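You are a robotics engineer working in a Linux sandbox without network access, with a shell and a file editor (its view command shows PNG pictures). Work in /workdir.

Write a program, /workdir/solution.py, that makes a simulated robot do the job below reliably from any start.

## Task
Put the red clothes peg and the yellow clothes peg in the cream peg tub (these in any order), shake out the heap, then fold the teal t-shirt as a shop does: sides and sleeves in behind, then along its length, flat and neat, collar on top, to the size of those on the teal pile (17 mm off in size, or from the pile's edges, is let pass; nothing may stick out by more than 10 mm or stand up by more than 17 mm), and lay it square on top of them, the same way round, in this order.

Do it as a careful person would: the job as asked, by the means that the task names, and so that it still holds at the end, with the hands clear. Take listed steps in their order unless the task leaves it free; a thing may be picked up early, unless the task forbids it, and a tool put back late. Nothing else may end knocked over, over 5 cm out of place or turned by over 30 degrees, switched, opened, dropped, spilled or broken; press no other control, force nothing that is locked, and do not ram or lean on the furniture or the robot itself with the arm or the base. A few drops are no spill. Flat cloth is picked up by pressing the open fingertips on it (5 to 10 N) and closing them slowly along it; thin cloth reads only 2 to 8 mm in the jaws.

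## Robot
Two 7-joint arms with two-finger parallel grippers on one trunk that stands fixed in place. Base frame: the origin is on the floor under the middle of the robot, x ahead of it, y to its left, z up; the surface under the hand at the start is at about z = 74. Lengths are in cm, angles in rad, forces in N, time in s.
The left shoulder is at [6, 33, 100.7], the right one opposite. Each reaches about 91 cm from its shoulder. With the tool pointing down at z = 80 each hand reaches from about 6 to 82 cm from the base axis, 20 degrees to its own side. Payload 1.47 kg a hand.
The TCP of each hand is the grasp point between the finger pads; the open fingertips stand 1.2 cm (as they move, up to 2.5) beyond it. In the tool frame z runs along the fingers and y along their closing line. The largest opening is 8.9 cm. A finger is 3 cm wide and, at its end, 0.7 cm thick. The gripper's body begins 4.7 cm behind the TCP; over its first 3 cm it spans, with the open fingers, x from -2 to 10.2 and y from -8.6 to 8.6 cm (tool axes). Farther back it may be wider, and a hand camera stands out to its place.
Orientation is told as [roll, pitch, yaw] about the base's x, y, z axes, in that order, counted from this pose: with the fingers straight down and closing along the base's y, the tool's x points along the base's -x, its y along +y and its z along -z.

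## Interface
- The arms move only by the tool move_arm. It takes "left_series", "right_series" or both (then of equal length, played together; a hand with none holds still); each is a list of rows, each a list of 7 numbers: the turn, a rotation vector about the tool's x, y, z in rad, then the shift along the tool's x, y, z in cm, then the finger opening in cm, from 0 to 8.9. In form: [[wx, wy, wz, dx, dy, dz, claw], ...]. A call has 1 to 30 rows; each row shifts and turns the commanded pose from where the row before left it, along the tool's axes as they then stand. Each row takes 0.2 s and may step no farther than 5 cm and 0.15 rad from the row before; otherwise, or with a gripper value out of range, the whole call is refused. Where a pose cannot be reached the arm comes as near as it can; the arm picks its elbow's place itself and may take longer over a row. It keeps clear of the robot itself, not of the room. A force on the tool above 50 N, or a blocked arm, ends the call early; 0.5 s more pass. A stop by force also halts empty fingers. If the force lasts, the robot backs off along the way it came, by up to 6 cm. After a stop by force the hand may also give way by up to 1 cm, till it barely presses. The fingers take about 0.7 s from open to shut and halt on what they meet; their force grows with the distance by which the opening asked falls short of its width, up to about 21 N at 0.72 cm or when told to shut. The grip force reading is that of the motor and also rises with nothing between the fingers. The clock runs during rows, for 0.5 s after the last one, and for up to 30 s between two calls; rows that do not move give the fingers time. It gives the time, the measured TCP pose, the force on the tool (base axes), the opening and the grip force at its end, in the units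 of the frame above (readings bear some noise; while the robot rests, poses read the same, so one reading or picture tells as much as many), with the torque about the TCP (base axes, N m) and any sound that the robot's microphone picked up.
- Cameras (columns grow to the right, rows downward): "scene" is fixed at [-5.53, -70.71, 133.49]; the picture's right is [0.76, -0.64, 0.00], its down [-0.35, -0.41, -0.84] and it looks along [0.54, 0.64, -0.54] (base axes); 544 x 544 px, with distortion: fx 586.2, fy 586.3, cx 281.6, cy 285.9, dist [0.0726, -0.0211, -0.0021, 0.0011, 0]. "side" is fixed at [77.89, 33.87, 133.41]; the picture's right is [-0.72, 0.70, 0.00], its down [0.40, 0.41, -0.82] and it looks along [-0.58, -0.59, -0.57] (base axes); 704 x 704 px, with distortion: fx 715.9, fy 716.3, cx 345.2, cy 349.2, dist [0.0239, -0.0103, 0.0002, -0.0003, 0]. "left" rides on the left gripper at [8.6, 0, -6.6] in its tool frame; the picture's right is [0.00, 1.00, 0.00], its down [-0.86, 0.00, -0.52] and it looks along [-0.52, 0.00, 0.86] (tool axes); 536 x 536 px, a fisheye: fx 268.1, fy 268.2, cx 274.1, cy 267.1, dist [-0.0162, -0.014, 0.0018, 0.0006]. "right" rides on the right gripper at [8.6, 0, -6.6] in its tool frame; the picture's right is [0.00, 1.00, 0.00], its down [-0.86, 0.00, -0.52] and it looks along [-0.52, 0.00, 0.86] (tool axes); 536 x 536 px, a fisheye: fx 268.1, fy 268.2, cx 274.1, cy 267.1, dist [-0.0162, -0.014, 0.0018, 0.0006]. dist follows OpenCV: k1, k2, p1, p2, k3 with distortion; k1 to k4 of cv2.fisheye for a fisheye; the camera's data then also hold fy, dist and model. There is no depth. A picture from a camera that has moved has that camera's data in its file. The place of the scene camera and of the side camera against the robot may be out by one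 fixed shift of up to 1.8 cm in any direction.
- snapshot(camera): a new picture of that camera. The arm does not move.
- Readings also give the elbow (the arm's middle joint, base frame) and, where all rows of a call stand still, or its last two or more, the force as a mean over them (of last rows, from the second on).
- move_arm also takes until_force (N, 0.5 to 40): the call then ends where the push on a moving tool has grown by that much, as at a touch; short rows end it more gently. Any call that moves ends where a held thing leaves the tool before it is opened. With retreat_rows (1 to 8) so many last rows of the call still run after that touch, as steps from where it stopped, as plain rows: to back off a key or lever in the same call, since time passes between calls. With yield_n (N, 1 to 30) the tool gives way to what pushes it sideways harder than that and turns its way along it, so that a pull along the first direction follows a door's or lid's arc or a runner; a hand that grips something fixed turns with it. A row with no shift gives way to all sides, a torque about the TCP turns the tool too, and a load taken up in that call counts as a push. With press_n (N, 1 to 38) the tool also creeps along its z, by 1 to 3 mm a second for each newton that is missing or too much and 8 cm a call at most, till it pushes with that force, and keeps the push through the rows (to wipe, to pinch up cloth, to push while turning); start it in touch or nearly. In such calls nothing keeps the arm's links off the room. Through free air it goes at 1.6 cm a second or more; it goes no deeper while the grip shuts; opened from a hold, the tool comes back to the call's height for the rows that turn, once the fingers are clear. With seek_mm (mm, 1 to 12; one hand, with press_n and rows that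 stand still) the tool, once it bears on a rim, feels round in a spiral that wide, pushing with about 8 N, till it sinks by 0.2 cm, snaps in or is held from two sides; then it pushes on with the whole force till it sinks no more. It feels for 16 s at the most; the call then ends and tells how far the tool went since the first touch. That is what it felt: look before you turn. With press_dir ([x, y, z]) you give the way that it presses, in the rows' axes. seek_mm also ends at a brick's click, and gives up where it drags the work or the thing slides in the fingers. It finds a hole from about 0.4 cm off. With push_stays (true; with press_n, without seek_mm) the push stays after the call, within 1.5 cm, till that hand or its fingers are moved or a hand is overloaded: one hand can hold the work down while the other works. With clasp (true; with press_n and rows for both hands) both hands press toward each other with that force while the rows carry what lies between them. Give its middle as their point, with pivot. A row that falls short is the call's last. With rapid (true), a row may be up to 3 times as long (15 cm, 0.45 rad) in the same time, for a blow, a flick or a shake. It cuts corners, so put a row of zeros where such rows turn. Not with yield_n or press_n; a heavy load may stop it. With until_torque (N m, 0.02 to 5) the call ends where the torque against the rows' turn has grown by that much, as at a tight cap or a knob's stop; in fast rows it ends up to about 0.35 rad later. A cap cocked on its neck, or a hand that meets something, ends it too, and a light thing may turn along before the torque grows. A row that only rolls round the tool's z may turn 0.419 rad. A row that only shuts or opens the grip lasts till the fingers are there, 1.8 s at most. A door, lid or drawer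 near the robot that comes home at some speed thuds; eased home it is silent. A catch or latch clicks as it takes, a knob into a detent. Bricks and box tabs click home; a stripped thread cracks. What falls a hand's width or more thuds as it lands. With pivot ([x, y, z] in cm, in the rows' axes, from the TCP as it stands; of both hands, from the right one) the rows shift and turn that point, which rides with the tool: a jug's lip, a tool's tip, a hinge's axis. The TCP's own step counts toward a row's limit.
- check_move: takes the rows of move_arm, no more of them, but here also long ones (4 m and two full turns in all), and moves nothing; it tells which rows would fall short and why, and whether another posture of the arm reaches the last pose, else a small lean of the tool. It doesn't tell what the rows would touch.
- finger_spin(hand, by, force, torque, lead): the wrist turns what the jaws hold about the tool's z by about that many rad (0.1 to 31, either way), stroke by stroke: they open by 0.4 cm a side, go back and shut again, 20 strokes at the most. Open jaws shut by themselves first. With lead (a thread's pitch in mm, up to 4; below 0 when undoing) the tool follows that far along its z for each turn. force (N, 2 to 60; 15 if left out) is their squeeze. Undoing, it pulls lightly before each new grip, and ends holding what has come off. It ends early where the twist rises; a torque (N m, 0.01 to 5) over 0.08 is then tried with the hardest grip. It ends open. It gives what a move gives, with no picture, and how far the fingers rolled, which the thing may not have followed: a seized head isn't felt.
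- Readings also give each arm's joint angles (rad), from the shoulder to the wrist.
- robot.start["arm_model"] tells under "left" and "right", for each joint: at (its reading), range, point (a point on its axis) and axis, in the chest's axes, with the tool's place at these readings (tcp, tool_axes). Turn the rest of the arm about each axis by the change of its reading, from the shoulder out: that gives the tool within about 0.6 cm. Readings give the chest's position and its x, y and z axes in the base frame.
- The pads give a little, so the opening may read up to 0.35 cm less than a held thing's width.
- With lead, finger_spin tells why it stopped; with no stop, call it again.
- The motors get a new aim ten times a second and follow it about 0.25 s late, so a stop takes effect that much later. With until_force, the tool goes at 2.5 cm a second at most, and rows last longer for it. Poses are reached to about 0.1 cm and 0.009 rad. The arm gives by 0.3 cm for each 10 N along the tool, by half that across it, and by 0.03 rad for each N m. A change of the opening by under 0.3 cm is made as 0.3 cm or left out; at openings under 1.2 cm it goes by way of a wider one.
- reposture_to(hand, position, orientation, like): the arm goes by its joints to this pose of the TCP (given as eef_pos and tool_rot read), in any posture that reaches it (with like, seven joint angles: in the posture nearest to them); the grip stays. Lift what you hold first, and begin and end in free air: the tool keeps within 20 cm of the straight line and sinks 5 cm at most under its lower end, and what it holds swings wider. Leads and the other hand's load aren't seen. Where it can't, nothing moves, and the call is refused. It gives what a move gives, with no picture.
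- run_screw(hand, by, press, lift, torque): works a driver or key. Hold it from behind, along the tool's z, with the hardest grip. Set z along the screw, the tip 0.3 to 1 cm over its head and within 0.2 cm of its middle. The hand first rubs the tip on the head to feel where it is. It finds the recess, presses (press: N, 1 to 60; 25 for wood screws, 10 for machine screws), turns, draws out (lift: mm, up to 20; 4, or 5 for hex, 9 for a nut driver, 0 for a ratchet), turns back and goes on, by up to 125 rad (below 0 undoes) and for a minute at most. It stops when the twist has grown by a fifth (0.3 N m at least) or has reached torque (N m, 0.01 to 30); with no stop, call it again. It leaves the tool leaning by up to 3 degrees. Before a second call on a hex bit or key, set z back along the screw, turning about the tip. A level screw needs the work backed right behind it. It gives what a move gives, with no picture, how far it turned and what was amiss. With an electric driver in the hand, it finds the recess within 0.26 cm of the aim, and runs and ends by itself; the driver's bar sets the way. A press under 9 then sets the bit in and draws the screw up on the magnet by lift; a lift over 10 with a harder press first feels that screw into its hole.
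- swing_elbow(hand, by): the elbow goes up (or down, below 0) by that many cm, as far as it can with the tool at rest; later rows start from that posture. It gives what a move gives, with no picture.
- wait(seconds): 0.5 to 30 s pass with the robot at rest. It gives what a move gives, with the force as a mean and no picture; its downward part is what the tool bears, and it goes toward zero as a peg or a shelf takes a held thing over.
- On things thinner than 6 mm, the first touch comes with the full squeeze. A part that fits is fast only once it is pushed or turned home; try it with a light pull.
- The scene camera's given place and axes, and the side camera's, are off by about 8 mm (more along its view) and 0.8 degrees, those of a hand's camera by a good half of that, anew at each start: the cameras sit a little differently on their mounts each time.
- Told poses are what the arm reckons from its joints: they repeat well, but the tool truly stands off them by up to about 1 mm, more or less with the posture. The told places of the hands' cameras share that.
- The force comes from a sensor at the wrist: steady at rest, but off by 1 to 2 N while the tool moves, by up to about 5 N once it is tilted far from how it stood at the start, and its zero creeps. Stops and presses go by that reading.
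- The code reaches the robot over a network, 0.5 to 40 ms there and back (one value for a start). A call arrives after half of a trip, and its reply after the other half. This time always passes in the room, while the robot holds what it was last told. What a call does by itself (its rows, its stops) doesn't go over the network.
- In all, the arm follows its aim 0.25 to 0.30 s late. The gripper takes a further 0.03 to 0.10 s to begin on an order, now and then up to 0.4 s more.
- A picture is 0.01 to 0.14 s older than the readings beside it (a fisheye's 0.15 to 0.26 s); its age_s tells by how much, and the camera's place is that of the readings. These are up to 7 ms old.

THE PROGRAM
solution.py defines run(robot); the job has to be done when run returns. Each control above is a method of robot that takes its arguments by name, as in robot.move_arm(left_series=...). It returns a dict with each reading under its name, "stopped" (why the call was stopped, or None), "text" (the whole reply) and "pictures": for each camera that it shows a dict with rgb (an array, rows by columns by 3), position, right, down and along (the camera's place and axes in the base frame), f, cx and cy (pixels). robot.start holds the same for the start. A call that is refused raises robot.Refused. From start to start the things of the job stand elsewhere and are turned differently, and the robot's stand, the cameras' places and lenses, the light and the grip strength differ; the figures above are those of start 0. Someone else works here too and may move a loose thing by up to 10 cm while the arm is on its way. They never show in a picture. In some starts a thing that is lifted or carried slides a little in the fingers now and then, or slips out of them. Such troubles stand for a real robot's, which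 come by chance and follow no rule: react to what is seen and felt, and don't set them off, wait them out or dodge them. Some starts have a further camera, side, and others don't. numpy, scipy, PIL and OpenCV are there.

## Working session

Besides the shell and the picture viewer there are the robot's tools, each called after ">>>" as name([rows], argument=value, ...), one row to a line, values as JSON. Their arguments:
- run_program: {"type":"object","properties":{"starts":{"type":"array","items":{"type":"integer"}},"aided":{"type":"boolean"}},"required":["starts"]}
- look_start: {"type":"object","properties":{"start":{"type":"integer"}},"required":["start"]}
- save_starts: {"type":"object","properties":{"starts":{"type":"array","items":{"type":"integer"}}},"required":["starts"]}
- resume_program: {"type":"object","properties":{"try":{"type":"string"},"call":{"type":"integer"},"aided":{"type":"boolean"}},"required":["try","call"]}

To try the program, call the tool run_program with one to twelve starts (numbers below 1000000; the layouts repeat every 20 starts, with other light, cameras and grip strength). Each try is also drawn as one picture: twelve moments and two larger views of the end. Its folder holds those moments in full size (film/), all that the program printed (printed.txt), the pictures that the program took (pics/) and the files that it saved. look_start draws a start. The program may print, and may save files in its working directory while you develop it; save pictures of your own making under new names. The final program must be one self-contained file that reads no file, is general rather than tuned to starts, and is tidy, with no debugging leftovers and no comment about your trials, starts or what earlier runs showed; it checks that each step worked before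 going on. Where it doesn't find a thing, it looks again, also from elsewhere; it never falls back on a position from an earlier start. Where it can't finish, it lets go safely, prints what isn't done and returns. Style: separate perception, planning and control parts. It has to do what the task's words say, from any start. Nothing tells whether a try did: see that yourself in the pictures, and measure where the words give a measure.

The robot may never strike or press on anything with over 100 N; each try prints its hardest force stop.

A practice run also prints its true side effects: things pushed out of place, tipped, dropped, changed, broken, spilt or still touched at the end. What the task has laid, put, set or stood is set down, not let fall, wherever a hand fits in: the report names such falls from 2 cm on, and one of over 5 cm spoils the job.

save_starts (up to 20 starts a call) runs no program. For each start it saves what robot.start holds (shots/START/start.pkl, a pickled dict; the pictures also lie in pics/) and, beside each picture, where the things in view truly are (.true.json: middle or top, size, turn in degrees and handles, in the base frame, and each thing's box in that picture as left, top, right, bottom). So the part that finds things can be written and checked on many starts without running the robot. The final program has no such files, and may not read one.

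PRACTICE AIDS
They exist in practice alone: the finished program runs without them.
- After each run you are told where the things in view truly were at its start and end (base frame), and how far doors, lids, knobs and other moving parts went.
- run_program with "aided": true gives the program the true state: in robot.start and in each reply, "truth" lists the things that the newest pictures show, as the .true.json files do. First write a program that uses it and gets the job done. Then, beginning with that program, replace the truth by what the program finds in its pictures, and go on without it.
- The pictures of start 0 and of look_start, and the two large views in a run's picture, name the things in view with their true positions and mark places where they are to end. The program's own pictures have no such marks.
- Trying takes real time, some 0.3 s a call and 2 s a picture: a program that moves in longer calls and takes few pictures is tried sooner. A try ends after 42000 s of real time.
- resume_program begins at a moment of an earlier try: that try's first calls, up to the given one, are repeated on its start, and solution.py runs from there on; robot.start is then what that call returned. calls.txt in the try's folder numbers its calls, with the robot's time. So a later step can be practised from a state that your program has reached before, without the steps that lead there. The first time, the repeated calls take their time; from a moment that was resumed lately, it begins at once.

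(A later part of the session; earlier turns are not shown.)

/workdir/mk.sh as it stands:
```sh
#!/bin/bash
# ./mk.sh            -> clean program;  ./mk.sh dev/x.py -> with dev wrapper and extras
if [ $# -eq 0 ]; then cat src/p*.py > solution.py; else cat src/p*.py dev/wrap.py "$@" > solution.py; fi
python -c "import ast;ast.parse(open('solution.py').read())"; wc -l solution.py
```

```bash
cd /workdir; cat src/p7_job.py; cat dev/dry3.py
```

```text
# ---------------------------------------------------------------------------
# The job
# ---------------------------------------------------------------------------

PEG_SLOTS = {"red": 1.6, "yellow": -1.6}
PEG_TRIES, SPREAD_TRIES, FOLD_TRIES = 5, 16, 4
SURVEY_MIDDLE = {LEFT: np.array([45.0, 0.0, 0.0]), RIGHT: np.array([44.0, -48.0, 0.0])}
SURVEY_VIEWS = (((0, -5, 108), 0.5 * PI, 0), ((8, 0, 116), PI, 0), ((2, 5, 108), PI, 0.5), ((0, 7, 111), 1.45 * PI, 0))
PARKED_LEFT = Pose.of((42, 18), 109.5, PI, opening=WIDE)
SIDE_STROKE = 2
MOST_OVERHANG = 1.3


class Job:
    """The steps of the job. Each looks at its result, and raises Mishap or Unfinished if that is not right."""

    def __init__(self, robot):
        self.arms = Arms(robot)
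        self.cameras = Cameras(robot, self.arms)
        self.board = self.board_home = self.workspace = None

    # Looking

    def survey(self, first_shots):
        """Calibrates both hand cameras from several sides and finds the board."""
        shots = {hand: [first_shots[hand]] for hand in HANDS}
        for offset, yaw, lean in SURVEY_VIEWS:
            self.arms.glide({hand: Pose.of_camera(SURVEY_MIDDLE[hand] + offset, yaw, lean * AHEAD) for hand in HANDS})
            for hand in HANDS:
                shots[hand].append(self.cameras.picture(hand).data)
        for hand in HANDS:
            self.cameras.calibrate(hand, shots[hand])
        self.look_at_board()
        self.board_home = self.board

    def rise_to(self, goals):
        self.arms.glide({hand: [self.arms.aim[hand].but(z=max(self.arms.aim[hand].z, 88)), goal] for hand, goal in goals.items()})

    def views_of_board(self):
        """Pictures of the board and what is on it: from above, then from other places."""
        middle = np.array([*(self.board.origin if self.board else SURVEY_MIDDLE[RIGHT][:2]), 0])
        for offset, yaw in (((6, 0, 112), PI), ((8, 10, 120), PI), ((0, -6, 114), 0.6 * PI)):
            self.rise_to({LEFT: PARKED_LEFT, RIGHT: Pose.of_camera(middle + offset, yaw)})
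            yield self.cameras.picture(RIGHT)

    def search(self, name, find):
        for picture in self.views_of_board():
            found = find(picture)
            if found is not None:
                return found, picture
        raise Unfinished(f"the {name} was not found")

    def look_at_board(self):
        self.board, picture = self.search("board", find_board)
        return picture

    def look_at_pile(self, top=PILE_TOP):
        def find(picture):
            return find_pile(picture, self.board, top)

        return find(self.look_at_board()) or self.search("pile", find)[0]

    def trace_pile(self, pile, top):
        pictures = []
        for pose in corner_views(pile):
            self.rise_to({RIGHT: pose})
            pictures.append(self.cameras.picture(RIGHT))
        return pile_outline(pictures, pile, top)

    def look_at_shirt(self):
        y = self.workspace.lane.world([45, 0])[1] if self.workspace else 0.0
        for x, z in ((45, 109.5), (40, 120)):
            self.rise_to({hand: Pose.of((x, y + SIDE[hand] * 13), z, PI, opening=WIDE) for hand in HANDS})
            for hand in HANDS:
                self.arms.settle_elbow(hand)
            pictures = [self.cameras.picture(hand) for hand in HANDS]
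            self.workspace = Workspace(self.board, find_basin(pictures[0]))
            with suppress(Mishap):
                return Silhouette(pictures, self.board)
        raise Unfinished("the shirt was not found")

    # The pegs

    def put_pegs_away(self):
        """Puts in the tub each peg that is not seen there."""
        for colour in PEG_SLOTS:
            self.put_peg_away(colour)

    def put_peg_away(self, colour):
        for tries_left in range(PEG_TRIES, -1, -1):
            tub, picture = self.search("peg tub", find_tub)
            if peg_in_tub(picture, tub, colour):
                return
            if not tries_left:
                raise Unfinished(f"the {colour} peg is not in the tub")
            peg = find_peg(picture, colour) or self.search(f"{colour} peg", lambda picture: find_peg(picture, colour))[0]
            try:
                self.pick_peg(peg, colour)
                self.set_peg_down(PEG_SLOTS[colour])
            except Mishap:
                self.release_peg()

    def pick_peg(self, peg, colour):
        def over(place):
            return Pose.of(place.origin, 85.5, PI + wrapped(place.angle, PI), opening=3.6)

        floor = BOARD_TOP if (np.abs(self.board.local(peg.origin)) < BOARD_HALF).all() else TABLE
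        self.arms.reach({RIGHT: over(peg)})
        close_up = find_peg(self.cameras.picture(RIGHT), colour, floor)
        if close_up is None or distance(close_up.origin, peg.origin) > 3:
            raise Mishap("the peg has been moved")
        self.arms.reach({RIGHT: [over(close_up).but(z=82), over(close_up).but(z=floor + 2.6)]}, STEADY)
        self.arms.lower_to_touch(RIGHT, floor + 0.23, 6)
        self.arms.set_opening([RIGHT], 0)
        self.arms.carry({RIGHT: self.arms.aim[RIGHT].but(z=82.5)})

    def set_peg_down(self, slot):
        tub = find_tub(self.cameras.picture(RIGHT))
        for place in ((-6, 0), (-10, -5)):
            if tub is None:
                self.arms.carry({RIGHT: Pose.of(self.board.world((0, 10)) + place, 88, PI)})
                tub = find_tub(self.cameras.picture(RIGHT))
        if tub is None:
            raise Mishap("the peg tub is not in view")
        tub = Place(tub.origin, wrapped(tub.angle, PI / 2))
        above = Pose.of(tub.world([0, slot]), BOARD_TOP + TUB_HEIGHT + 1.6, PI + tub.angle)
        self.arms.carry({RIGHT: above})
        self.arms.carry({RIGHT: above.but(z=BOARD_TOP + 2.2)}, GENTLE)
        self.arms.lower_to_touch(RIGHT, BOARD_TOP + 0.2, 3)
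        self.arms.set_opening([RIGHT], 2.4)
        self.arms.glide({RIGHT: self.arms.aim[RIGHT].but(z=86)}, STEADY)

    def release_peg(self):
        """After a mishap with a peg: sets it down if it is still held, and lets go."""
        if self.arms.holding():
            self.arms.lower_to_touch(RIGHT, TABLE + 0.2, 3)
            self.arms.let_go([RIGHT])

    # Spreading the shirt out

    def spread_out(self):
        """Takes the shirt up and lays it out until it lies flat on its face, hem far; gives its outline and frame."""
        shakes = lays = 0
        for _ in range(SPREAD_TRIES):
            seen = self.look_at_shirt()
            lying = seen.lying()
            if ready_to_fold(lying, self.workspace.lane):
                return seen, lying.place
            pinches = hem_pinches(lying.hem, lying.face_up) if lying and lays < 3 else {}
            try:
                if pinches and all(self.workspace.can_pinch(pinch.at) for pinch in pinches.values()):
                    shakes, lays = 0, lays + 1
                    self.lay_by_hem(self.turn_round(pinches) if hands_would_cross(pinches) else pinches)
                else:
                    shakes, lays = shakes + 1, 0
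                    spread_wide = box_around(seen.outline)[2] > 21
                    self.shake_out(end_pinches(seen, self.workspace, shakes % 3 == 0 or (shakes % 3 == 2 and spread_wide)))
            except Mishap:
                self.put_down()
        raise Unfinished("the shirt would not lie flat")

    def take_up(self, pinches, lane, along, z, widest=np.inf):
        starts, hold = self.workspace.plan_hold(pinches, lane)
        self.arms.pinch(starts, pinches)
        hold = hold._replace(span=min(distance(self.arms.aim[LEFT].at, self.arms.aim[RIGHT].at), widest))
        self.arms.carry(hold.lift_route(self.arms.aim, along, z))
        return hold

    def lay_down(self, hold, route):
        self.arms.carry(hold.route(*route))
        self.arms.stroke(hold.lane.along, dict.fromkeys(HANDS, 0.8), 3)

    def shake_out(self, pinches):
        """Shakes the shirt while it hangs slack, draws it taut, and lays it down toward the robot."""
        hold = self.take_up(pinches, self.workspace.lane, 42, 113, widest=30)
        hold = hold._replace(span=max(hold.span, 26))
        jerks = hold.route(*[(45, 124), (45, 124), (41, 113), (41, 113)] * 3)
        self.arms.check_grip(HANDS, self.arms.play(jerks, rapid=True))
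        taut, rows = hold._replace(span=46), int((46 - hold.span) / 0.7) + 1
        self.arms.play({hand: straight(self.arms.aim[hand], taut.pose(hand, 41, 113), rows) for hand in HANDS}, until_force=3)
        self.arms.check_grip(HANDS)
        hold = hold._replace(span=distance(self.arms.aim[LEFT].at, self.arms.aim[RIGHT].at) - 1.0)
        self.arms.carry(hold.route((43, 113), (60, 113), (62, 107), (45, 87.5), (28, 75.6)), 21)
        self.arms.let_go()

    def lay_by_hem(self, pinches):
        hold = self.take_up(pinches, self.workspace.lane, 16, 118.6)
        self.lay_down(hold, [(18, 115.6), (30, 108.6), (HEM_AT - 5.5, 76.6), (HEM_AT - 2, 74.9)])

    def turn_round(self, pinches):
        """Takes the hem with the hands changed over and puts it down crosswise; gives the pinches that can now be made."""
        lane = self.workspace.lane
        crosswise = Place(lane.world([47, 0]), lane.angle + PI / 2)
        hold = self.take_up(changed_over(pinches), crosswise, -4, 114)
        self.lay_down(hold, [(-9.5, 107), (-9.5, 95), (5, 76.6), (8, 74.9)])
        hem = self.look_at_shirt().hem()
        if hem is None or distance(hem.mean(0), crosswise.world([10, 0])) > 6:
            raise Mishap("the hem did not come down flat")
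        return hem_pinches(hem, face_up=True)

    def put_down(self):
        """After a mishap: lays what the hands still hold on the table and lets go."""
        aim, lane = self.arms.aim, self.workspace.lane
        lifted = [hand for hand in self.arms.holding() if aim[hand].z > 95]
        if len(lifted) == 1:
            hand, = lifted
            other, = set(HANDS) - {hand}
            self.rise_to({other: Pose.of((35, SIDE[other] * 42), 112, PI, opening=WIDE)})
            self.arms.glide({hand: Pose.of(lane.world([62, -SIDE[hand] * 4]), 120, PI)}, STEADY)
            self.arms.glide({hand: Pose.of(lane.world([28, SIDE[hand] * 10]), 76, PI)}, STEADY)
        elif lifted:
            hold = Hold(lane, min(distance(aim[LEFT].at, aim[RIGHT].at), 30), {hand: aim[hand].yaw for hand in HANDS})
            self.arms.glide(hold.route((55, 105), (30, 77)), STEADY)
        self.arms.let_go()

    # Folding and stacking

    def fold_over(self, folds, rows, stroke):
        pinches = {hand: fold.pinch for hand, fold in folds.items()}
        self.arms.pinch(self.workspace.pinch_poses(pinches), pinches)
        paths = {hand: fold_path(hand, self.arms.aim[hand], fold, rows) for hand, fold in folds.items()}
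        if not self.arms.play(paths, rapid=True):
            self.arms.glide({hand: path[-1].but(lean=UPRIGHT) for hand, path in paths.items()}, GENTLE)
        self.arms.stroke(pinches[LEFT].sweep, {hand: fold.height for hand, fold in folds.items()}, stroke)
        return self.look_at_shirt()

    def fold(self, seen, shirt):
        for side in (-1, 1):
            seen = self.fold_over(side_fold(seen, shirt, side), 10, SIDE_STROKE)
            if any(abs(max(side * seen.extent(shirt, 1, *band)) - CREASE) > 2.0 for band in ((4, 16), (24, 36))):
                raise Mishap("a side did not fold in straight")
        seen = self.fold_over(length_fold(seen, shirt), 14, 5)
        if np.ptp(seen.extent(shirt, 0, -6, 6)) > 25:
            raise Mishap("the shirt did not fold in half")
        return seen

    def stack(self, seen, shirt):
        """Lays the folded shirt on the pile and pats it flat; tells whether it lies square."""
        pile = self.look_at_pile()
        self.push_board(board_shift(self.board, pile.place, seen))
        pile = self.look_at_pile()
        pile = squared_up(pile, self.trace_pile(pile, PILE_TOP))
        self.carry_packet(self.look_at_shirt(), shirt, pile.place)
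        self.rise_to({LEFT: PARKED_LEFT})
        for pose in pat_poses(pile.place):
            self.arms.glide({RIGHT: pose}, STEADY)
            self.arms.lower_to_touch(RIGHT, PILE_TOP + 0.1, 8)
            self.arms.glide({RIGHT: pose}, STEADY)
        return overhang(self.trace_pile(pile, STACK_TOP), pile) < MOST_OVERHANG

    def carry_packet(self, seen, shirt, pile):
        packet, length = packet_frame(seen, shirt)
        grip = length / 2 - GRIP_FROM_COLLAR
        pinches = packet_pinches(seen, packet, grip)
        self.arms.pinch(self.workspace.pinch_poses(pinches), pinches)
        left, right = (self.arms.aim[hand].at for hand in HANDS)
        span, release = distance(left, right), Place(pile.world([grip, 0]), pile.angle)
        self.arms.carry(packet_route(Place((left + right) / 2, wrapped(packet.angle, PI)), span, LIFTING), 13)
        self.arms.carry(packet_route(release, span, STACKING[:1]), 13)
        self.arms.carry(packet_route(release, span, STACKING[1:]), GENTLE)
        self.arms.play({hand: leaving_path(self.arms.aim[hand], SIDE[hand] * pile.across) for hand in HANDS})

    def take_off_pile(self):
        """Takes the shirt back to the table by its crease."""
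        pile = self.look_at_pile(STACK_TOP)
        place = pile.place
        pinch = Pinch(place.world([3.2 - pile.length / 2, 0]), place.along, -place.across, 5.0, PILE_TOP + 0.6)
        self.arms.pinch({RIGHT: pinch_pose(RIGHT, pinch, pinch.camera)}, {RIGHT: pinch})
        self.arms.carry({RIGHT: [self.arms.aim[RIGHT].moved(place.along * along, up) for along, up in ((3, 8), (10, 22), (10, 38))]})
        self.put_down()

    def push_board(self, shift):
        if abs(shift @ self.board.across) > 1.0:
            down, along, up = push_route(self.board, shift)
            self.arms.glide({RIGHT: down})
            self.arms.glide({RIGHT: along}, 7)
            self.arms.glide({RIGHT: up})

    def put_board_back(self):
        for _ in range(3):
            along, across = self.board.local(self.board_home.origin)
            if abs(across) < 1.5 and abs(along) < 4.0:
                return
            self.push_board(self.board_home.origin - self.board.origin)
            self.look_at_board()
        raise Unfinished("the board is not back in its place")

    def fold_and_stack(self):
        on_pile = False
        for _ in range(FOLD_TRIES):
            try:
                if on_pile:
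                    self.take_off_pile()
                    on_pile = False
                seen, shirt = self.spread_out()
                if self.stack(self.fold(seen, shirt), shirt):
                    return
                on_pile = True
            except Mishap:
                self.put_down()
            finally:
                self.put_board_back()
        raise Unfinished("the shirt does not lie square on the pile" if on_pile else "the shirt is not folded and on the pile")


def run(robot):
    job = Job(robot)
    try:
        job.survey(robot.start["pictures"])
        job.put_pegs_away()
        job.fold_and_stack()
        job.put_pegs_away()
    except (Unfinished, Mishap, robot.Refused) as trouble:
        job.arms.let_go()
        print("Not done:", trouble)

def fake(job, kind, place, printed=False):
    half = [(0, 15.9), (26.5, 16), (25.5, 18.5), (32, 22.5), (40.3, 12.5), (43.5, 5.3), (42.3, 2.7)]
    poly = np.array(half + [(42, 0)] + [(v, -u) for v, u in half[::-1]], np.float32)
    s = Silhouette.__new__(Silhouette); v = TopView.__new__(TopView); v.cell = .15; v.corner = np.array([12., -42.])
    x, y = np.meshgrid(np.arange(12, 84, .15), np.arange(-42, 42, .15), indexing='ij'); v.points = np.stack([x, y], -1)
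    m = np.zeros(x.shape, np.uint8); cv2.fillPoly(m, [np.round(v.cells(place.world(poly))[:, ::-1]).astype(np.int32)], 1); m = m > 0
    a, c = np.moveaxis(place.local(v.points), -1, 0)
    m &= {'flat': a > -9, 'flap': a < 31, 'short': a < 22, 'f1': c > -9.3, 'f2': abs(c) < 9.3, 'packet': (abs(c) < 9.3) & (a > 21.8), 'far': (abs(c) < 9.3) & (a < 21.8), 'rope': abs(c) < 4}[kind]
    s.view = v; s.outline = v.outline(m); s.points = v.points[m]; s.field = np.clip(v.depth(m) / OUTLINE_PLAY, -1, 1)
    s.printed = v.points[m & (abs(a - 20) < 1.5) & (abs(c - 2.6) < 2) & printed]
    return s
_look = Job.look_at_shirt
Arms.holding = lambda s: [h for h in HANDS if s.aim[h].opening == 0]
Proxy.close_ups = False
_out = Proxy.outside
Proxy.outside = lambda s, t: _out(s, t) if t == 'carry_packet' and not os.getcwd().startswith('/tmp/mock') else None
_play = Arms.play
def _dry_play(s, paths, **o):
    if 'press_n' in o and s.aim[LEFT].z > 80: o.pop('press_n')
    return _play(s, paths, **o)
Arms.play = _dry_play
def main(p):
    global LIFTING, packet_pinches
    a = ORDER[start_no()][0] == 'A'; _pp = packet_pinches
    packet_pinches = lambda *p: {h: q._replace(floor=81 if a else 74) for h, q in _pp(*p).items()}
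    LIFTING = tuple((x, max(z, 85 + k), *r) for k, (x, z, *r) in enumerate(LIFTING))
    job = Job(p); job.look_at_board(); job.board_home = job.board; job.look_at_shirt()
    lane = job.workspace.lane; shirt = Place(lane.world([68, 0]), lane.angle + PI); log('lane', lane)
    seen = fake(job, 'packet', Place(lane.world([79, 0]), lane.angle + PI)) if a else fake(job, 'far', Place(lane.world([69, 0]), lane.angle + PI))
    job.look_at_shirt = lambda: (_look(job), seen)[1]
    job.stack(seen, shirt)
ORDER.update({118: 'B2', 106: 'B0'})
BUDGET = 1200
```

```bash
cd /workdir; for s in 112 118 101; do echo == $s; grep -E "carry_packet|/fold|VAR|Mishap|END" runs/023_start$s/log.txt | cut -c1-330; done
```

```text
== 112
VAR B0
#22 t=32.4 rt=7 n=7 carry_packet/carry_packet L[63.7, 7.3, 76.9] F[-0.5, -1.0, -0.1] g4.48 j[0.3,0.7,0.0,1.6,0.2,0.8,0.2] R[63.9, -11.3, 77.0] F[-0.2, 0.1, 0.3] g4.44 j[0.3,0.7,-0.0,1.6,0.3,0.7,0.1]  
#23 t=34.6 rt=9 n=8 carry_packet/carry_packet L[63.6, 5.9, 76.6] F[-1.1, -2.1, 0.1] g0.0 j[0.1,0.8,0.3,1.7,0.5,0.6,-0.2] R[63.8, -10.0, 76.7] F[-0.5, 0.2, 0.2] g0.0 j[0.0,0.7,0.2,1.7,0.6,0.7,-0.3] press_n=6  
#24 t=37.8 rt=12 n=13 carry_packet/carry_packet L[52.8, 5.9, 101.0] F[-1.1, -2.8, 0.5] g0.0 j[-0.4,0.1,0.6,2.0,0.9,1.0,-1.0] R[52.7, -10.0, 101.0] F[-0.2, -0.2, -0.1] g0.0 j[-0.3,0.0,0.5,2.1,0.9,1.1,-1.1]  
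#25 t=41.6 rt=13 n=16 carry_packet/carry_packet L[33.6, -28.9, 100.7] F[-1.2, -2.8, 0.4] g0.0 j[0.5,0.4,0.7,1.9,0.4,0.3,-0.2] R[33.4, -45.0, 100.8] F[-0.4, -0.2, 0.0] g0.0 j[-0.7,-0.2,-0.2,2.2,0.5,1.7,-1.7]  
#26 t=44.8 rt=8 n=13 carry_packet/carry_packet L[49.4, -29.0, 82.6] F[-1.0, -2.2, 0.5] g0.0 j[0.7,0.9,0.2,1.3,0.4,0.5,0.5] R[49.3, -45.1, 82.6] F[-0.3, -0.3, 0.1] g0.0 j[-0.5,0.4,-0.0,2.1,0.6,1.1,-0.9]  
#27 t=46.7 rt=4 n=6 carry_packet/carry_packet L[49.4, -26.0, 94.1] F[-0.9, -2.2, 0.6] g4.96 j[0.7,0.7,0.2,1.4,0.4,0.7,0.6] R[49.2, -48.1, 94.0] F[-0.2, 0.2, 0.3] g5.0 j[-0.5,0.2,-0.1,1.9,0.5,1.4,-0.8]  
#30 t=49.0 rt=4 n=8 carry_packet/look_at_board L[42.0, 18.0, 112.0] F[0.3, -0.6, 0.1] g8.76 j[0.4,-0.3,-0.0,1.9,0.0,1.5,0.4] R[40.8, -31.1, 105.4] F[-0.1, -0.3, -0.1] g8.76 j[-0.3,-0.5,0.3,2.2,0.1,1.4,-0.1]  
#31 snap right carry_packet/look_at_board 
END 209
== 118
VAR B2
#22 t=29.9 rt=5 n=7 carry_packet/carry_packet L[64.8, -1.5, 76.9] F[0.4, 0.6, 1.1] g4.55 j[0.3,0.9,0.2,1.3,0.0,0.9,0.3] R[61.7, -19.7, 76.9] F[0.6, -0.4, 1.1] g4.49 j[0.2,0.6,-0.0,1.9,0.4,0.6,0.1]  
#23 t=32.1 rt=7 n=8 carry_packet/carry_packet L[64.5, -2.8, 76.7] F[0.6, 0.3, 0.1] g0.0 j[0.1,1.0,0.4,1.4,0.2,0.8,0.0] R[61.8, -18.4, 76.6] F[0.2, -0.6, -0.9] g0.0 j[-0.1,0.6,0.2,1.9,0.7,0.6,-0.3] press_n=6  
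#24 t=35.8 rt=12 n=16 carry_packet/carry_packet L[53.6, -1.0, 100.8] F[1.0, 0.2, 0.3] g0.0 j[-0.7,0.6,1.3,1.9,0.5,0.8,-1.4] R[51.0, -16.6, 100.8] F[0.4, -1.2, -1.5] g0.0 j[-0.4,-0.1,0.4,2.3,1.1,1.2,-1.8]  
#25 t=40.0 rt=15 n=18 carry_packet/carry_packet L[32.4, -40.2, 101.4] F[1.4, 0.2, 0.5] g0.0 j[0.9,0.6,0.5,1.5,0.3,0.1,-0.4] R[33.7, -56.2, 101.4] F[0.2, -0.7, -1.6] g0.0 j[-0.9,0.3,-0.1,1.7,0.5,2.0,-2.4]  
#26 t=43.7 rt=15 n=16 carry_packet/carry_packet L[49.3, -38.8, 82.4] F[1.1, 0.3, 0.4] g0.0 j[1.0,1.2,0.0,0.8,0.5,0.5,0.7] R[50.6, -54.7, 82.6] F[-0.1, -0.9, -1.0] g0.0 j[-0.5,0.6,-0.2,1.7,0.5,1.4,-1.0]  
#27 t=46.2 rt=8 n=6 carry_packet/carry_packet L[49.0, -35.9, 94.1] F[1.1, 0.3, 0.4] g4.95 j[1.0,0.9,0.0,1.0,0.5,0.6,0.7] R[50.8, -57.8, 94.0] F[0.4, -1.0, -0.7] g4.99 j[-0.6,0.5,-0.2,1.5,0.5,1.6,-0.9]  
#30 t=49.4 rt=7 n=9 carry_packet/look_at_board L[42.0, 18.1, 112.0] F[-0.2, -0.1, 0.0] g8.8 j[0.7,-0.3,-0.3,1.9,-0.1,1.5,0.5] R[41.2, -40.5, 105.4] F[0.2, -0.2, -0.3] g8.8 j[-0.3,-0.4,0.0,2.2,0.0,1.4,-0.2]  
#31 snap right carry_packet/look_at_board 
END 190
== 101
VAR A0
#21 t=33.0 rt=11 n=18 carry_packet/carry_packet L[40.9, 7.2, 83.9] F[-0.4, 0.1, 0.6] g4.55 j[0.5,0.0,0.0,2.5,0.3,0.6,-2.8] R[40.8, -11.2, 84.0] F[0.0, -0.1, 0.0] g4.55 j[1.0,-0.0,-0.6,2.5,0.3,0.6,-2.9]  
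#22 t=37.1 rt=41 n=8 carry_packet/carry_packet L[40.9, 5.9, 83.9] F[-0.4, 0.8, 0.9] g0.0 j[-1.0,0.6,1.5,2.6,-0.3,0.3,-2.5] R[40.8, -10.0, 84.0] F[0.5, -0.4, 0.1] g0.0 j[1.9,-0.4,-1.5,2.6,0.2,0.4,-3.0]  
#23 t=40.4 rt=22 n=14 carry_packet/carry_packet L[48.9, 5.7, 100.5] F[-0.8, 1.7, 1.7] g0.0 j[-1.3,0.7,1.7,2.3,0.4,0.6,-1.4] R[49.0, -9.8, 100.4] F[0.5, -0.4, 0.4] g0.0 j[1.7,-0.5,-1.4,2.3,0.6,0.8,-1.6]  
#24 t=44.1 rt=9 n=16 carry_packet/carry_packet L[33.0, -29.6, 101.4] F[-0.9, 1.7, 1.5] g0.0 j[0.2,0.5,1.1,1.9,0.5,0.2,-0.9] R[31.1, -45.1, 101.4] F[0.5, 0.2, 0.3] g0.0 j[0.5,-0.9,-1.2,2.3,0.1,1.6,-1.6]  
#25 t=47.9 rt=10 n=16 carry_packet/carry_packet L[49.7, -31.6, 82.6] F[-0.7, 0.9, 1.1] g0.0 j[0.8,1.0,0.2,1.1,0.4,0.7,0.4] R[48.0, -47.1, 82.6] F[0.3, -0.4, 0.4] g0.0 j[1.6,-0.6,-2.1,2.1,0.1,0.9,-0.5]  
#26 t=49.8 rt=4 n=6 carry_packet/carry_packet L[50.2, -28.6, 94.0] F[-0.6, 0.7, 1.8] g4.95 j[0.7,0.8,0.2,1.2,0.4,0.8,0.5] R[47.6, -50.0, 94.0] F[-0.2, -0.2, 0.0] g5.04 j[1.5,-0.4,-2.0,2.0,0.2,1.3,-0.5]  
#29 t=52.0 rt=4 n=8 carry_packet/look_at_board L[42.1, 18.0, 112.0] F[-0.2, -0.2, 0.2] g8.8 j[0.4,-0.3,-0.0,1.9,-0.0,1.5,0.4] R[41.7, -31.9, 105.5] F[-0.3, -0.4, 0.1] g8.8 j[1.8,0.9,-2.2,2.1,0.7,1.7,-0.6]  
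#30 snap right carry_packet/look_at_board 
END 223
```

```bash
cd /workdir; ./mk.sh dev/b5.py; cp -r src src_024
```

```text
1498 solution.py
```

>>> run_program(starts=[112,111,117,104,110,109,113,100,101,108,105,102], aided=true)

```text
start 112: the program ran to its end; ended at 174 s after 126 calls; force stops 1, the hardest at 64 N; side effects: none; picture: runs/024_start112/film.png
truly, at the start (base frame, cm): red clothes peg middle [42.2, -37.5, 75.6], turned -86.0 degrees; peg tub top [53.7, -40.6, 75.2], turned -90.0 degrees; yellow clothes peg middle [39.8, -42.5, 75.6], turned -92.0 degrees; teal t-shirt middle [48.1, -7.3, 77.0], its own corners (two of the hem, then the upper outer ends) [[55.2, -6.5, 74.2], [49.7, -7.1, 74.1], [44.5, 2.9, 74.1], [54.1, -14.8, 74.1]], the middle of its top edge [39.5, -4.6, 74.4], 20% lying open; folded teal t-shirt middle [46.1, -58.7, 77.9], turned -89.0 degrees; folded teal t-shirt middle [47.1, -58.3, 75.8], turned -91.0 degrees; plywood shirt board middle [46.7, -52.0, 74.4], turned -90.0 degrees; cream peg tub middle [53.7, -40.6, 76.8], turned -90.0 degrees
truly, at the end (base frame, cm): red clothes peg middle [54.0, -38.7, 76.0], turned -89.0 degrees; peg tub top [53.7, -40.6, 75.2], turned -90.0 degrees; yellow clothes peg middle [53.9, -42.1, 76.0], turned -89.0 degrees; teal t-shirt middle [45.6, -3.0, 74.8], its own corners (two of the hem, then the upper outer ends) [[68.7, 1.2, 75.1], [66.4, -5.9, 75.4], [37.8, -10.7, 76.8], [34.9, -6.7, 75.1]], the middle of its top edge [25.7, -2.7, 74.4], 54% lying open
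Not done: the shirt is not folded and on the pile

start 111: the program ran to its end; ended at 229 s after 174 calls; force stops 1, the hardest at 50 N; side effects: shirt board was pushed out of place; shop shirt is still touched; picture: runs/024_start111/film.png
truly, at the start (base frame, cm): red clothes peg middle [37.7, -38.2, 75.6], turned -126.0 degrees; peg tub top [47.1, -40.9, 75.2], turned -89.0 degrees; yellow clothes peg middle [35.7, -43.6, 75.6], turned -85.0 degrees; teal t-shirt middle [43.1, -7.3, 77.0], its own corners (two of the hem, then the upper outer ends) [[50.2, -6.5, 74.2], [44.7, -7.1, 74.1], [39.5, 2.9, 74.1], [49.1, -14.8, 74.1]], the middle of its top edge [34.5, -4.6, 74.4], 20% lying open; folded teal t-shirt middle [40.0, -59.2, 77.9], turned -88.0 degrees; folded teal t-shirt middle [41.0, -58.7, 75.8], turned -90.0 degrees; plywood shirt board middle [40.4, -52.5, 74.4], turned -89.0 degrees; cream peg tub middle [47.1, -40.9, 76.8], turned -89.0 degrees
truly, at the end (base frame, cm): red clothes peg middle [50.3, -22.2, 76.0], turned -88.0 degrees; peg tub top [50.2, -24.0, 75.2], turned -89.0 degrees; yellow clothes peg middle [50.4, -25.6, 76.0], turned -88.0 degrees; teal t-shirt middle [31.5, -42.6, 93.4], its own corners (two of the hem, then the upper outer ends) [[34.3, -40.1, 96.6], [33.3, -45.0, 97.3], [32.1, -45.8, 97.1], [30.1, -46.7, 96.3]], the middle of its top edge [37.4, -41.9, 95.1], 11% lying open; folded teal t-shirt middle [43.0, -42.3, 77.9], turned -88.0 degrees; folded teal t-shirt middle [44.0, -41.8, 75.8], turned -91.0 degrees; plywood shirt board middle [43.4, -35.6, 74.4], turned -89.0 degrees; cream peg tub middle [50.2, -24.0, 76.8], turned -89.0 degrees
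dev timeout

start 117: the program ran to its end; ended at 160 s after 120 calls; force stops 0; side effects: shirt board was pushed out of place; shirt board is still touched; picture: runs/024_start117/film.png
truly, at the start (base frame, cm): red clothes peg middle [34.6, -39.5, 75.6], turned -82.0 degrees; peg tub top [46.3, -41.7, 75.2], turned -86.0 degrees; yellow clothes peg middle [35.0, -45.0, 75.6], turned -82.0 degrees; teal t-shirt middle [44.9, -4.7, 77.0], its own corners (two of the hem, then the upper outer ends) [[37.8, -5.5, 74.2], [43.3, -4.9, 74.1], [48.5, -14.9, 74.1], [38.9, 2.8, 74.1]], the middle of its top edge [53.5, -7.4, 74.4], 20% lying open; folded teal t-shirt middle [40.0, -60.4, 77.9], turned -85.0 degrees; folded teal t-shirt middle [41.2, -59.6, 75.8], turned -88.0 degrees; plywood shirt board middle [40.0, -53.7, 74.4], turned -86.0 degrees; cream peg tub middle [46.3, -41.7, 76.8], turned -86.0 degrees
truly, at the end (base frame, cm): red clothes peg middle [49.5, -19.6, 76.0], turned -88.0 degrees; peg tub top [49.2, -21.5, 75.2], turned -87.0 degrees; yellow clothes peg middle [49.4, -22.9, 76.0], turned -87.0 degrees; teal t-shirt middle [58.8, -2.3, 75.4], its own corners (two of the hem, then the upper outer ends) [[68.7, 1.1, 75.3], [66.7, -5.8, 75.5], [62.1, -7.6, 75.0], [62.4, -1.2, 74.5]], the middle of its top edge [69.6, -2.6, 74.2], 27% lying open; folded teal t-shirt middle [42.7, -40.0, 77.9], turned -86.0 degrees; folded teal t-shirt middle [44.0, -39.3, 75.8], turned -88.0 degrees; plywood shirt board middle [42.9, -33.3, 74.4], turned -87.0 degrees; cream peg tub middle [49.2, -21.5, 76.8], turned -87.0 degrees; pink washing tub middle [59.0, 32.3, 77.5], turned -3.0 degrees
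dev timeout

start 104: the program ran to its end; ended at 210 s after 180 calls; force stops 0; side effects: none; picture: runs/024_start104/film.png
truly, at the start (base frame, cm): red clothes peg middle [38.2, -33.7, 75.6], turned -88.0 degrees; peg tub top [49.6, -37.1, 75.2], turned -92.0 degrees; yellow clothes peg middle [38.0, -39.1, 75.6], turned -88.0 degrees; teal t-shirt middle [44.9, 0.3, 77.0], its own corners (two of the hem, then the upper outer ends) [[37.8, -0.5, 74.2], [43.3, 0.1, 74.1], [48.5, -9.9, 74.1], [38.9, 7.8, 74.1]], the middle of its top edge [53.5, -2.4, 74.4], 20% lying open; folded teal t-shirt middle [41.3, -55.0, 77.9], turned -91.0 degrees; folded teal t-shirt middle [42.3, -54.8, 75.8], turned -94.0 degrees; plywood shirt board middle [42.1, -48.3, 74.4], turned -92.0 degrees; cream peg tub middle [49.6, -37.1, 76.8], turned -92.0 degrees
truly, at the end (base frame, cm): red clothes peg middle [49.7, -35.5, 76.0], turned -92.0 degrees; peg tub top [49.6, -37.4, 75.2], turned -92.0 degrees; yellow clothes peg middle [49.6, -38.8, 76.0], turned -90.0 degrees; teal t-shirt middle [40.4, -54.6, 80.6], its own corners (two of the hem, then the upper outer ends) [[50.6, -52.1, 79.9], [48.7, -58.2, 79.5], [44.5, -57.8, 79.5], [35.1, -47.8, 80.0]], the middle of its top edge [50.9, -53.4, 79.1], 25% lying open; folded teal t-shirt middle [41.6, -55.3, 77.9], turned -90.0 degrees; folded teal t-shirt middle [42.6, -55.1, 75.8], turned -93.0 degrees; plywood shirt board middle [42.2, -48.7, 74.4], turned -92.0 degrees; cream peg tub middle [49.6, -37.4, 76.8], turned -92.0 degrees

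start 110: the program ran to its end; ended at 221 s after 184 calls; force stops 1, the hardest at 51 N; side effects: shirt board is still touched; picture: runs/024_start110/film.png
truly, at the start (base frame, cm): red clothes peg middle [32.8, -31.8, 75.6], turned 84.0 degrees; peg tub top [48.8, -34.7, 75.2], turned -89.0 degrees; yellow clothes peg middle [34.9, -36.7, 75.6], turned 117.0 degrees; teal t-shirt middle [43.1, -2.2, 77.0], its own corners (two of the hem, then the upper outer ends) [[50.2, -1.5, 74.2], [44.7, -2.1, 74.1], [39.5, 7.9, 74.1], [49.1, -9.8, 74.1]], the middle of its top edge [34.5, 0.4, 74.4], 20% lying open; folded teal t-shirt middle [41.5, -53.0, 77.9], turned -88.0 degrees; folded teal t-shirt middle [42.5, -52.5, 75.8], turned -91.0 degrees; plywood shirt board middle [42.0, -46.3, 74.4], turned -89.0 degrees; cream peg tub middle [48.8, -34.7, 76.8], turned -89.0 degrees
truly, at the end (base frame, cm): red clothes peg middle [48.7, -33.2, 76.0], turned 89.0 degrees; peg tub top [48.8, -35.0, 75.2], turned -90.0 degrees; yellow clothes peg middle [48.9, -36.5, 76.0], turned 92.0 degrees; teal t-shirt middle [39.5, -54.3, 80.9], its own corners (two of the hem, then the upper outer ends) [[49.8, -48.5, 79.8], [47.2, -54.5, 79.5], [43.9, -57.7, 79.8], [40.7, -53.1, 80.3]], the middle of its top edge [48.0, -57.1, 81.7], 25% lying open; cream peg tub middle [48.8, -35.0, 76.8], turned -90.0 degrees; plywood shirt board middle [41.8, -46.5, 74.4], turned -90.0 degrees; folded teal t-shirt middle [42.3, -52.8, 75.8], turned -91.0 degrees; folded teal t-shirt middle [41.3, -53.2, 77.9], turned -89.0 degrees; pink washing tub middle [55.5, 33.7, 77.5], turned 19.0 degrees
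dev timeout

start 109: the program ran to its end; ended at 212 s after 168 calls; force stops 0; side effects: shirt board was pushed out of place; shop shirt is still touched; picture: runs/024_start109/film.png
truly, at the start (base frame, cm): red clothes peg middle [37.0, -30.7, 75.6], turned -85.0 degrees; peg tub top [48.5, -33.6, 75.2], turned -89.0 degrees; yellow clothes peg middle [37.1, -36.2, 75.6], turned -85.0 degrees; teal t-shirt middle [43.1, -2.3, 77.0], its own corners (two of the hem, then the upper outer ends) [[50.2, -1.5, 74.2], [44.7, -2.1, 74.1], [39.5, 7.9, 74.1], [49.1, -9.8, 74.1]], the middle of its top edge [34.5, 0.4, 74.4], 20% lying open; folded teal t-shirt middle [41.3, -51.8, 77.9], turned -88.0 degrees; folded teal t-shirt middle [42.3, -51.4, 75.8], turned -90.0 degrees; plywood shirt board middle [41.7, -45.2, 74.4], turned -89.0 degrees; cream peg tub middle [48.5, -33.6, 76.8], turned -89.0 degrees
truly, at the end (base frame, cm): red clothes peg middle [50.3, -18.7, 76.0], turned -88.0 degrees; peg tub top [50.1, -20.5, 75.2], turned -89.0 degrees; yellow clothes peg middle [50.2, -22.1, 76.0], turned -86.0 degrees; teal t-shirt middle [41.9, -38.7, 80.5], its own corners (two of the hem, then the upper outer ends) [[49.2, -37.0, 79.5], [50.2, -40.6, 79.8], [46.4, -42.3, 79.7], [41.3, -41.1, 80.9]], the middle of its top edge [52.0, -36.9, 79.1], 25% lying open; plywood shirt board middle [43.3, -32.1, 74.4], turned -89.0 degrees; folded teal t-shirt middle [42.9, -38.8, 77.9], turned -88.0 degrees; folded teal t-shirt middle [43.9, -38.3, 75.8], turned -90.0 degrees; cream peg tub middle [50.1, -20.5, 76.8], turned -89.0 degrees
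dev timeout

start 113: the program ran to its end; ended at 228 s after 188 calls; force stops 0; side effects: shirt board is still touched; picture: runs/024_start113/film.png
truly, at the start (base frame, cm): red clothes peg middle [37.2, -38.1, 75.6], turned -92.0 degrees; peg tub top [48.3, -42.3, 75.2], turned -96.0 degrees; yellow clothes peg middle [37.6, -42.8, 75.6], turned 75.0 degrees; teal t-shirt middle [43.1, -7.2, 77.0], its own corners (two of the hem, then the upper outer ends) [[50.2, -6.5, 74.2], [44.7, -7.1, 74.1], [39.5, 2.9, 74.1], [49.1, -14.8, 74.1]], the middle of its top edge [34.5, -4.6, 74.4], 20% lying open; folded teal t-shirt middle [38.9, -59.6, 77.9], turned -95.0 degrees; cream peg tub middle [48.3, -42.3, 76.8], turned -96.0 degrees; plywood shirt board middle [40.1, -53.0, 74.4], turned -96.0 degrees; folded teal t-shirt middle [39.9, -59.8, 75.8], turned -97.0 degrees; pink washing tub middle [63.4, 26.5, 77.5], turned -8.0 degrees
truly, at the end (base frame, cm): red clothes peg middle [48.4, -41.2, 76.0], turned -94.0 degrees; peg tub top [48.3, -42.9, 75.2], turned -96.0 degrees; yellow clothes peg middle [47.7, -44.4, 76.0], turned 85.0 degrees; teal t-shirt middle [37.9, -59.6, 80.4], its own corners (two of the hem, then the upper outer ends) [[46.3, -59.3, 79.5], [45.9, -62.0, 80.2], [39.6, -66.1, 80.1], [39.9, -63.2, 81.5]], the middle of its top edge [49.1, -61.2, 79.1], 26% lying open; cream peg tub middle [48.3, -42.9, 76.8], turned -96.0 degrees; plywood shirt board middle [40.1, -53.5, 74.4], turned -96.0 degrees; folded teal t-shirt middle [39.8, -60.3, 75.8], turned -98.0 degrees; folded teal t-shirt middle [38.8, -60.1, 77.9], turned -95.0 degrees; pink washing tub middle [63.4, 26.5, 77.5], turned -8.0 degrees
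dev timeout

start 100: the program ran to its end; ended at 206 s after 178 calls; force stops 1, the hardest at 50 N; side effects: none; picture: runs/024_start100/film.png
truly, at the start (base frame, cm): red clothes peg middle [39.1, -31.4, 75.6], turned -86.0 degrees; peg tub top [50.6, -34.5, 75.2], turned -90.0 degrees; yellow clothes peg middle [39.1, -36.9, 75.6], turned -86.0 degrees; teal t-shirt middle [44.9, 0.3, 77.0], its own corners (two of the hem, then the upper outer ends) [[37.8, -0.5, 74.2], [43.3, 0.1, 74.1], [48.5, -9.9, 74.1], [38.9, 7.8, 74.1]], the middle of its top edge [53.5, -2.4, 74.4], 20% lying open; folded teal t-shirt middle [43.0, -52.6, 77.9], turned -89.0 degrees; cream peg tub middle [50.6, -34.5, 76.8], turned -90.0 degrees; plywood shirt board middle [43.6, -45.9, 74.4], turned -90.0 degrees; folded teal t-shirt middle [44.1, -52.2, 75.8], turned -92.0 degrees; pink washing tub middle [70.4, 34.8, 77.5], turned 13.0 degrees
truly, at the end (base frame, cm): red clothes peg middle [50.9, -33.2, 76.0], turned -90.0 degrees; peg tub top [50.7, -34.9, 75.2], turned -91.0 degrees; yellow clothes peg middle [50.7, -36.5, 76.0], turned -89.0 degrees; teal t-shirt middle [41.9, -53.0, 80.6], its own corners (two of the hem, then the upper outer ends) [[49.9, -51.1, 79.5], [47.7, -56.7, 80.4], [43.6, -56.8, 80.7], [42.6, -49.2, 79.8]], the middle of its top edge [52.5, -53.5, 79.1], 26% lying open; folded teal t-shirt middle [42.9, -53.0, 77.9], turned -90.0 degrees; folded teal t-shirt middle [43.9, -52.6, 75.8], turned -92.0 degrees; plywood shirt board middle [43.5, -46.3, 74.4], turned -91.0 degrees; cream peg tub middle [50.7, -34.9, 76.8], turned -91.0 degrees

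start 101: the program ran to its end; ended at 218 s after 187 calls; force stops 0; side effects: none; picture: runs/024_start101/film.png
truly, at the start (base frame, cm): red clothes peg middle [38.3, -33.5, 75.6], turned -95.0 degrees; peg tub top [49.2, -38.2, 75.2], turned -99.0 degrees; yellow clothes peg middle [35.2, -39.7, 75.6], turned -104.0 degrees; teal t-shirt middle [44.9, 0.3, 77.0], its own corners (two of the hem, then the upper outer ends) [[37.8, -0.5, 74.2], [43.3, 0.1, 74.1], [48.5, -9.9, 74.1], [38.9, 7.8, 74.1]], the middle of its top edge [53.5, -2.4, 74.4], 20% lying open; folded teal t-shirt middle [39.1, -55.0, 77.9], turned -97.0 degrees; folded teal t-shirt middle [40.1, -55.4, 75.8], turned -100.0 degrees; plywood shirt board middle [40.6, -48.5, 74.4], turned -99.0 degrees; cream peg tub middle [49.2, -38.2, 76.8], turned -99.0 degrees
truly, at the end (base frame, cm): red clothes peg middle [49.7, -36.7, 76.0], turned -98.0 degrees; peg tub top [49.2, -38.4, 75.2], turned -99.0 degrees; yellow clothes peg middle [49.2, -40.0, 76.0], turned -99.0 degrees; teal t-shirt middle [38.2, -54.5, 80.4], its own corners (two of the hem, then the upper outer ends) [[49.7, -53.1, 80.5], [48.3, -58.7, 80.5], [39.5, -58.6, 79.8], [36.0, -51.5, 80.3]], the middle of its top edge [47.5, -58.0, 79.8], 27% lying open; folded teal t-shirt middle [38.9, -55.2, 77.9], turned -98.0 degrees; folded teal t-shirt middle [39.9, -55.6, 75.8], turned -100.0 degrees; plywood shirt board middle [40.5, -48.7, 74.4], turned -99.0 degrees; cream peg tub middle [49.2, -38.4, 76.8], turned -99.0 degrees; pink washing tub middle [60.5, 33.7, 77.5], turned 17.0 degrees

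start 108: the program ran to its end; ended at 215 s after 178 calls; force stops 1, the hardest at 63 N; side effects: shirt board was pushed out of place; shop shirt is still touched; picture: runs/024_start108/film.png
truly, at the start (base frame, cm): red clothes peg middle [37.8, -29.9, 75.6], turned 140.0 degrees; peg tub top [48.6, -34.7, 75.2], turned -88.0 degrees; yellow clothes peg middle [37.2, -37.6, 75.6], turned -84.0 degrees; teal t-shirt middle [43.1, -2.3, 77.0], its own corners (two of the hem, then the upper outer ends) [[50.2, -1.5, 74.2], [44.7, -2.1, 74.1], [39.5, 7.9, 74.1], [49.1, -9.8, 74.1]], the middle of its top edge [34.5, 0.4, 74.4], 20% lying open; folded teal t-shirt middle [41.9, -53.1, 77.9], turned -86.0 degrees; folded teal t-shirt middle [43.0, -52.5, 75.8], turned -89.0 degrees; plywood shirt board middle [42.1, -46.5, 74.4], turned -88.0 degrees; cream peg tub middle [48.6, -34.7, 76.8], turned -88.0 degrees
truly, at the end (base frame, cm): red clothes peg middle [50.6, -19.6, 76.0], turned 90.0 degrees; peg tub top [50.0, -21.5, 75.2], turned -88.0 degrees; yellow clothes peg middle [50.2, -22.9, 76.0], turned -88.0 degrees; teal t-shirt middle [42.4, -39.7, 80.5], its own corners (two of the hem, then the upper outer ends) [[53.3, -34.5, 79.1], [52.6, -41.9, 80.0], [40.4, -46.0, 79.8], [42.6, -42.7, 81.0]], the middle of its top edge [53.6, -40.0, 80.2], 24% lying open; plywood shirt board middle [43.3, -33.3, 74.4], turned -88.0 degrees; folded teal t-shirt middle [43.0, -40.0, 77.9], turned -87.0 degrees; folded teal t-shirt middle [44.1, -39.4, 75.8], turned -90.0 degrees; cream peg tub middle [50.0, -21.5, 76.8], turned -88.0 degrees
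dev timeout

start 105: the program ran to its end; ended at 218 s after 181 calls; force stops 0; side effects: none; picture: runs/024_start105/film.png
truly, at the start (base frame, cm): red clothes peg middle [35.3, -33.8, 75.6], turned -80.0 degrees; peg tub top [47.1, -35.6, 75.2], turned -84.0 degrees; yellow clothes peg middle [35.9, -39.3, 75.6], turned -80.0 degrees; teal t-shirt middle [44.9, 0.3, 77.0], its own corners (two of the hem, then the upper outer ends) [[37.8, -0.5, 74.2], [43.3, 0.1, 74.1], [48.5, -9.9, 74.1], [38.9, 7.8, 74.1]], the middle of its top edge [53.5, -2.4, 74.4], 20% lying open; folded teal t-shirt middle [41.4, -54.5, 77.9], turned -83.0 degrees; folded teal t-shirt middle [42.6, -53.5, 75.8], turned -86.0 degrees; plywood shirt board middle [41.2, -47.8, 74.4], turned -84.0 degrees; cream peg tub middle [47.1, -35.6, 76.8], turned -84.0 degrees
truly, at the end (base frame, cm): red clothes peg middle [46.8, -34.1, 76.0], turned -86.0 degrees; peg tub top [47.1, -35.8, 75.2], turned -84.0 degrees; yellow clothes peg middle [47.1, -37.5, 76.0], turned -83.0 degrees; teal t-shirt middle [40.1, -54.2, 80.3], its own corners (two of the hem, then the upper outer ends) [[50.2, -49.2, 79.4], [50.1, -56.4, 80.3], [40.8, -57.8, 79.8], [41.3, -57.9, 81.7]], the middle of its top edge [50.1, -54.5, 79.7], 27% lying open; cream peg tub middle [47.1, -35.8, 76.8], turned -84.0 degrees; plywood shirt board middle [41.3, -48.0, 74.4], turned -84.0 degrees; folded teal t-shirt middle [41.4, -54.6, 77.9], turned -83.0 degrees; folded teal t-shirt middle [42.6, -53.7, 75.8], turned -86.0 degrees
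dev timeout

start 102: the program ran to its end; ended at 222 s after 183 calls; force stops 1, the hardest at 73 N; side effects: shirt board is still touched; picture: runs/024_start102/film.png
truly, at the start (base frame, cm): red clothes peg middle [36.0, -35.6, 75.6], turned -85.0 degrees; peg tub top [47.5, -38.5, 75.2], turned -89.0 degrees; yellow clothes peg middle [36.1, -41.1, 75.6], turned -85.0 degrees; teal t-shirt middle [44.9, -4.7, 77.0], its own corners (two of the hem, then the upper outer ends) [[37.8, -5.5, 74.2], [43.3, -4.9, 74.1], [48.5, -14.9, 74.1], [38.9, 2.8, 74.1]], the middle of its top edge [53.5, -7.4, 74.4], 20% lying open; folded teal t-shirt middle [40.2, -56.8, 77.9], turned -88.0 degrees; folded teal t-shirt middle [41.2, -56.3, 75.8], turned -91.0 degrees; plywood shirt board middle [40.6, -50.1, 74.4], turned -89.0 degrees; cream peg tub middle [47.5, -38.5, 76.8], turned -89.0 degrees; pink washing tub middle [67.0, 27.5, 77.5], turned -1.0 degrees
truly, at the end (base frame, cm): red clothes peg middle [47.9, -36.9, 76.0], turned -90.0 degrees; peg tub top [47.6, -38.9, 75.2], turned -90.0 degrees; yellow clothes peg middle [47.8, -40.3, 76.0], turned -87.0 degrees; teal t-shirt middle [39.5, -56.5, 80.5], its own corners (two of the hem, then the upper outer ends) [[50.4, -53.7, 79.1], [50.4, -60.3, 80.1], [40.1, -60.3, 80.3], [38.9, -55.0, 79.4]], the middle of its top edge [49.5, -57.8, 79.5], 25% lying open; cream peg tub middle [47.6, -38.9, 76.8], turned -90.0 degrees; plywood shirt board middle [40.6, -50.4, 74.4], turned -90.0 degrees; folded teal t-shirt middle [41.0, -56.6, 75.8], turned -91.0 degrees; folded teal t-shirt middle [40.0, -57.0, 77.9], turned -89.0 degrees
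dev timeout
```

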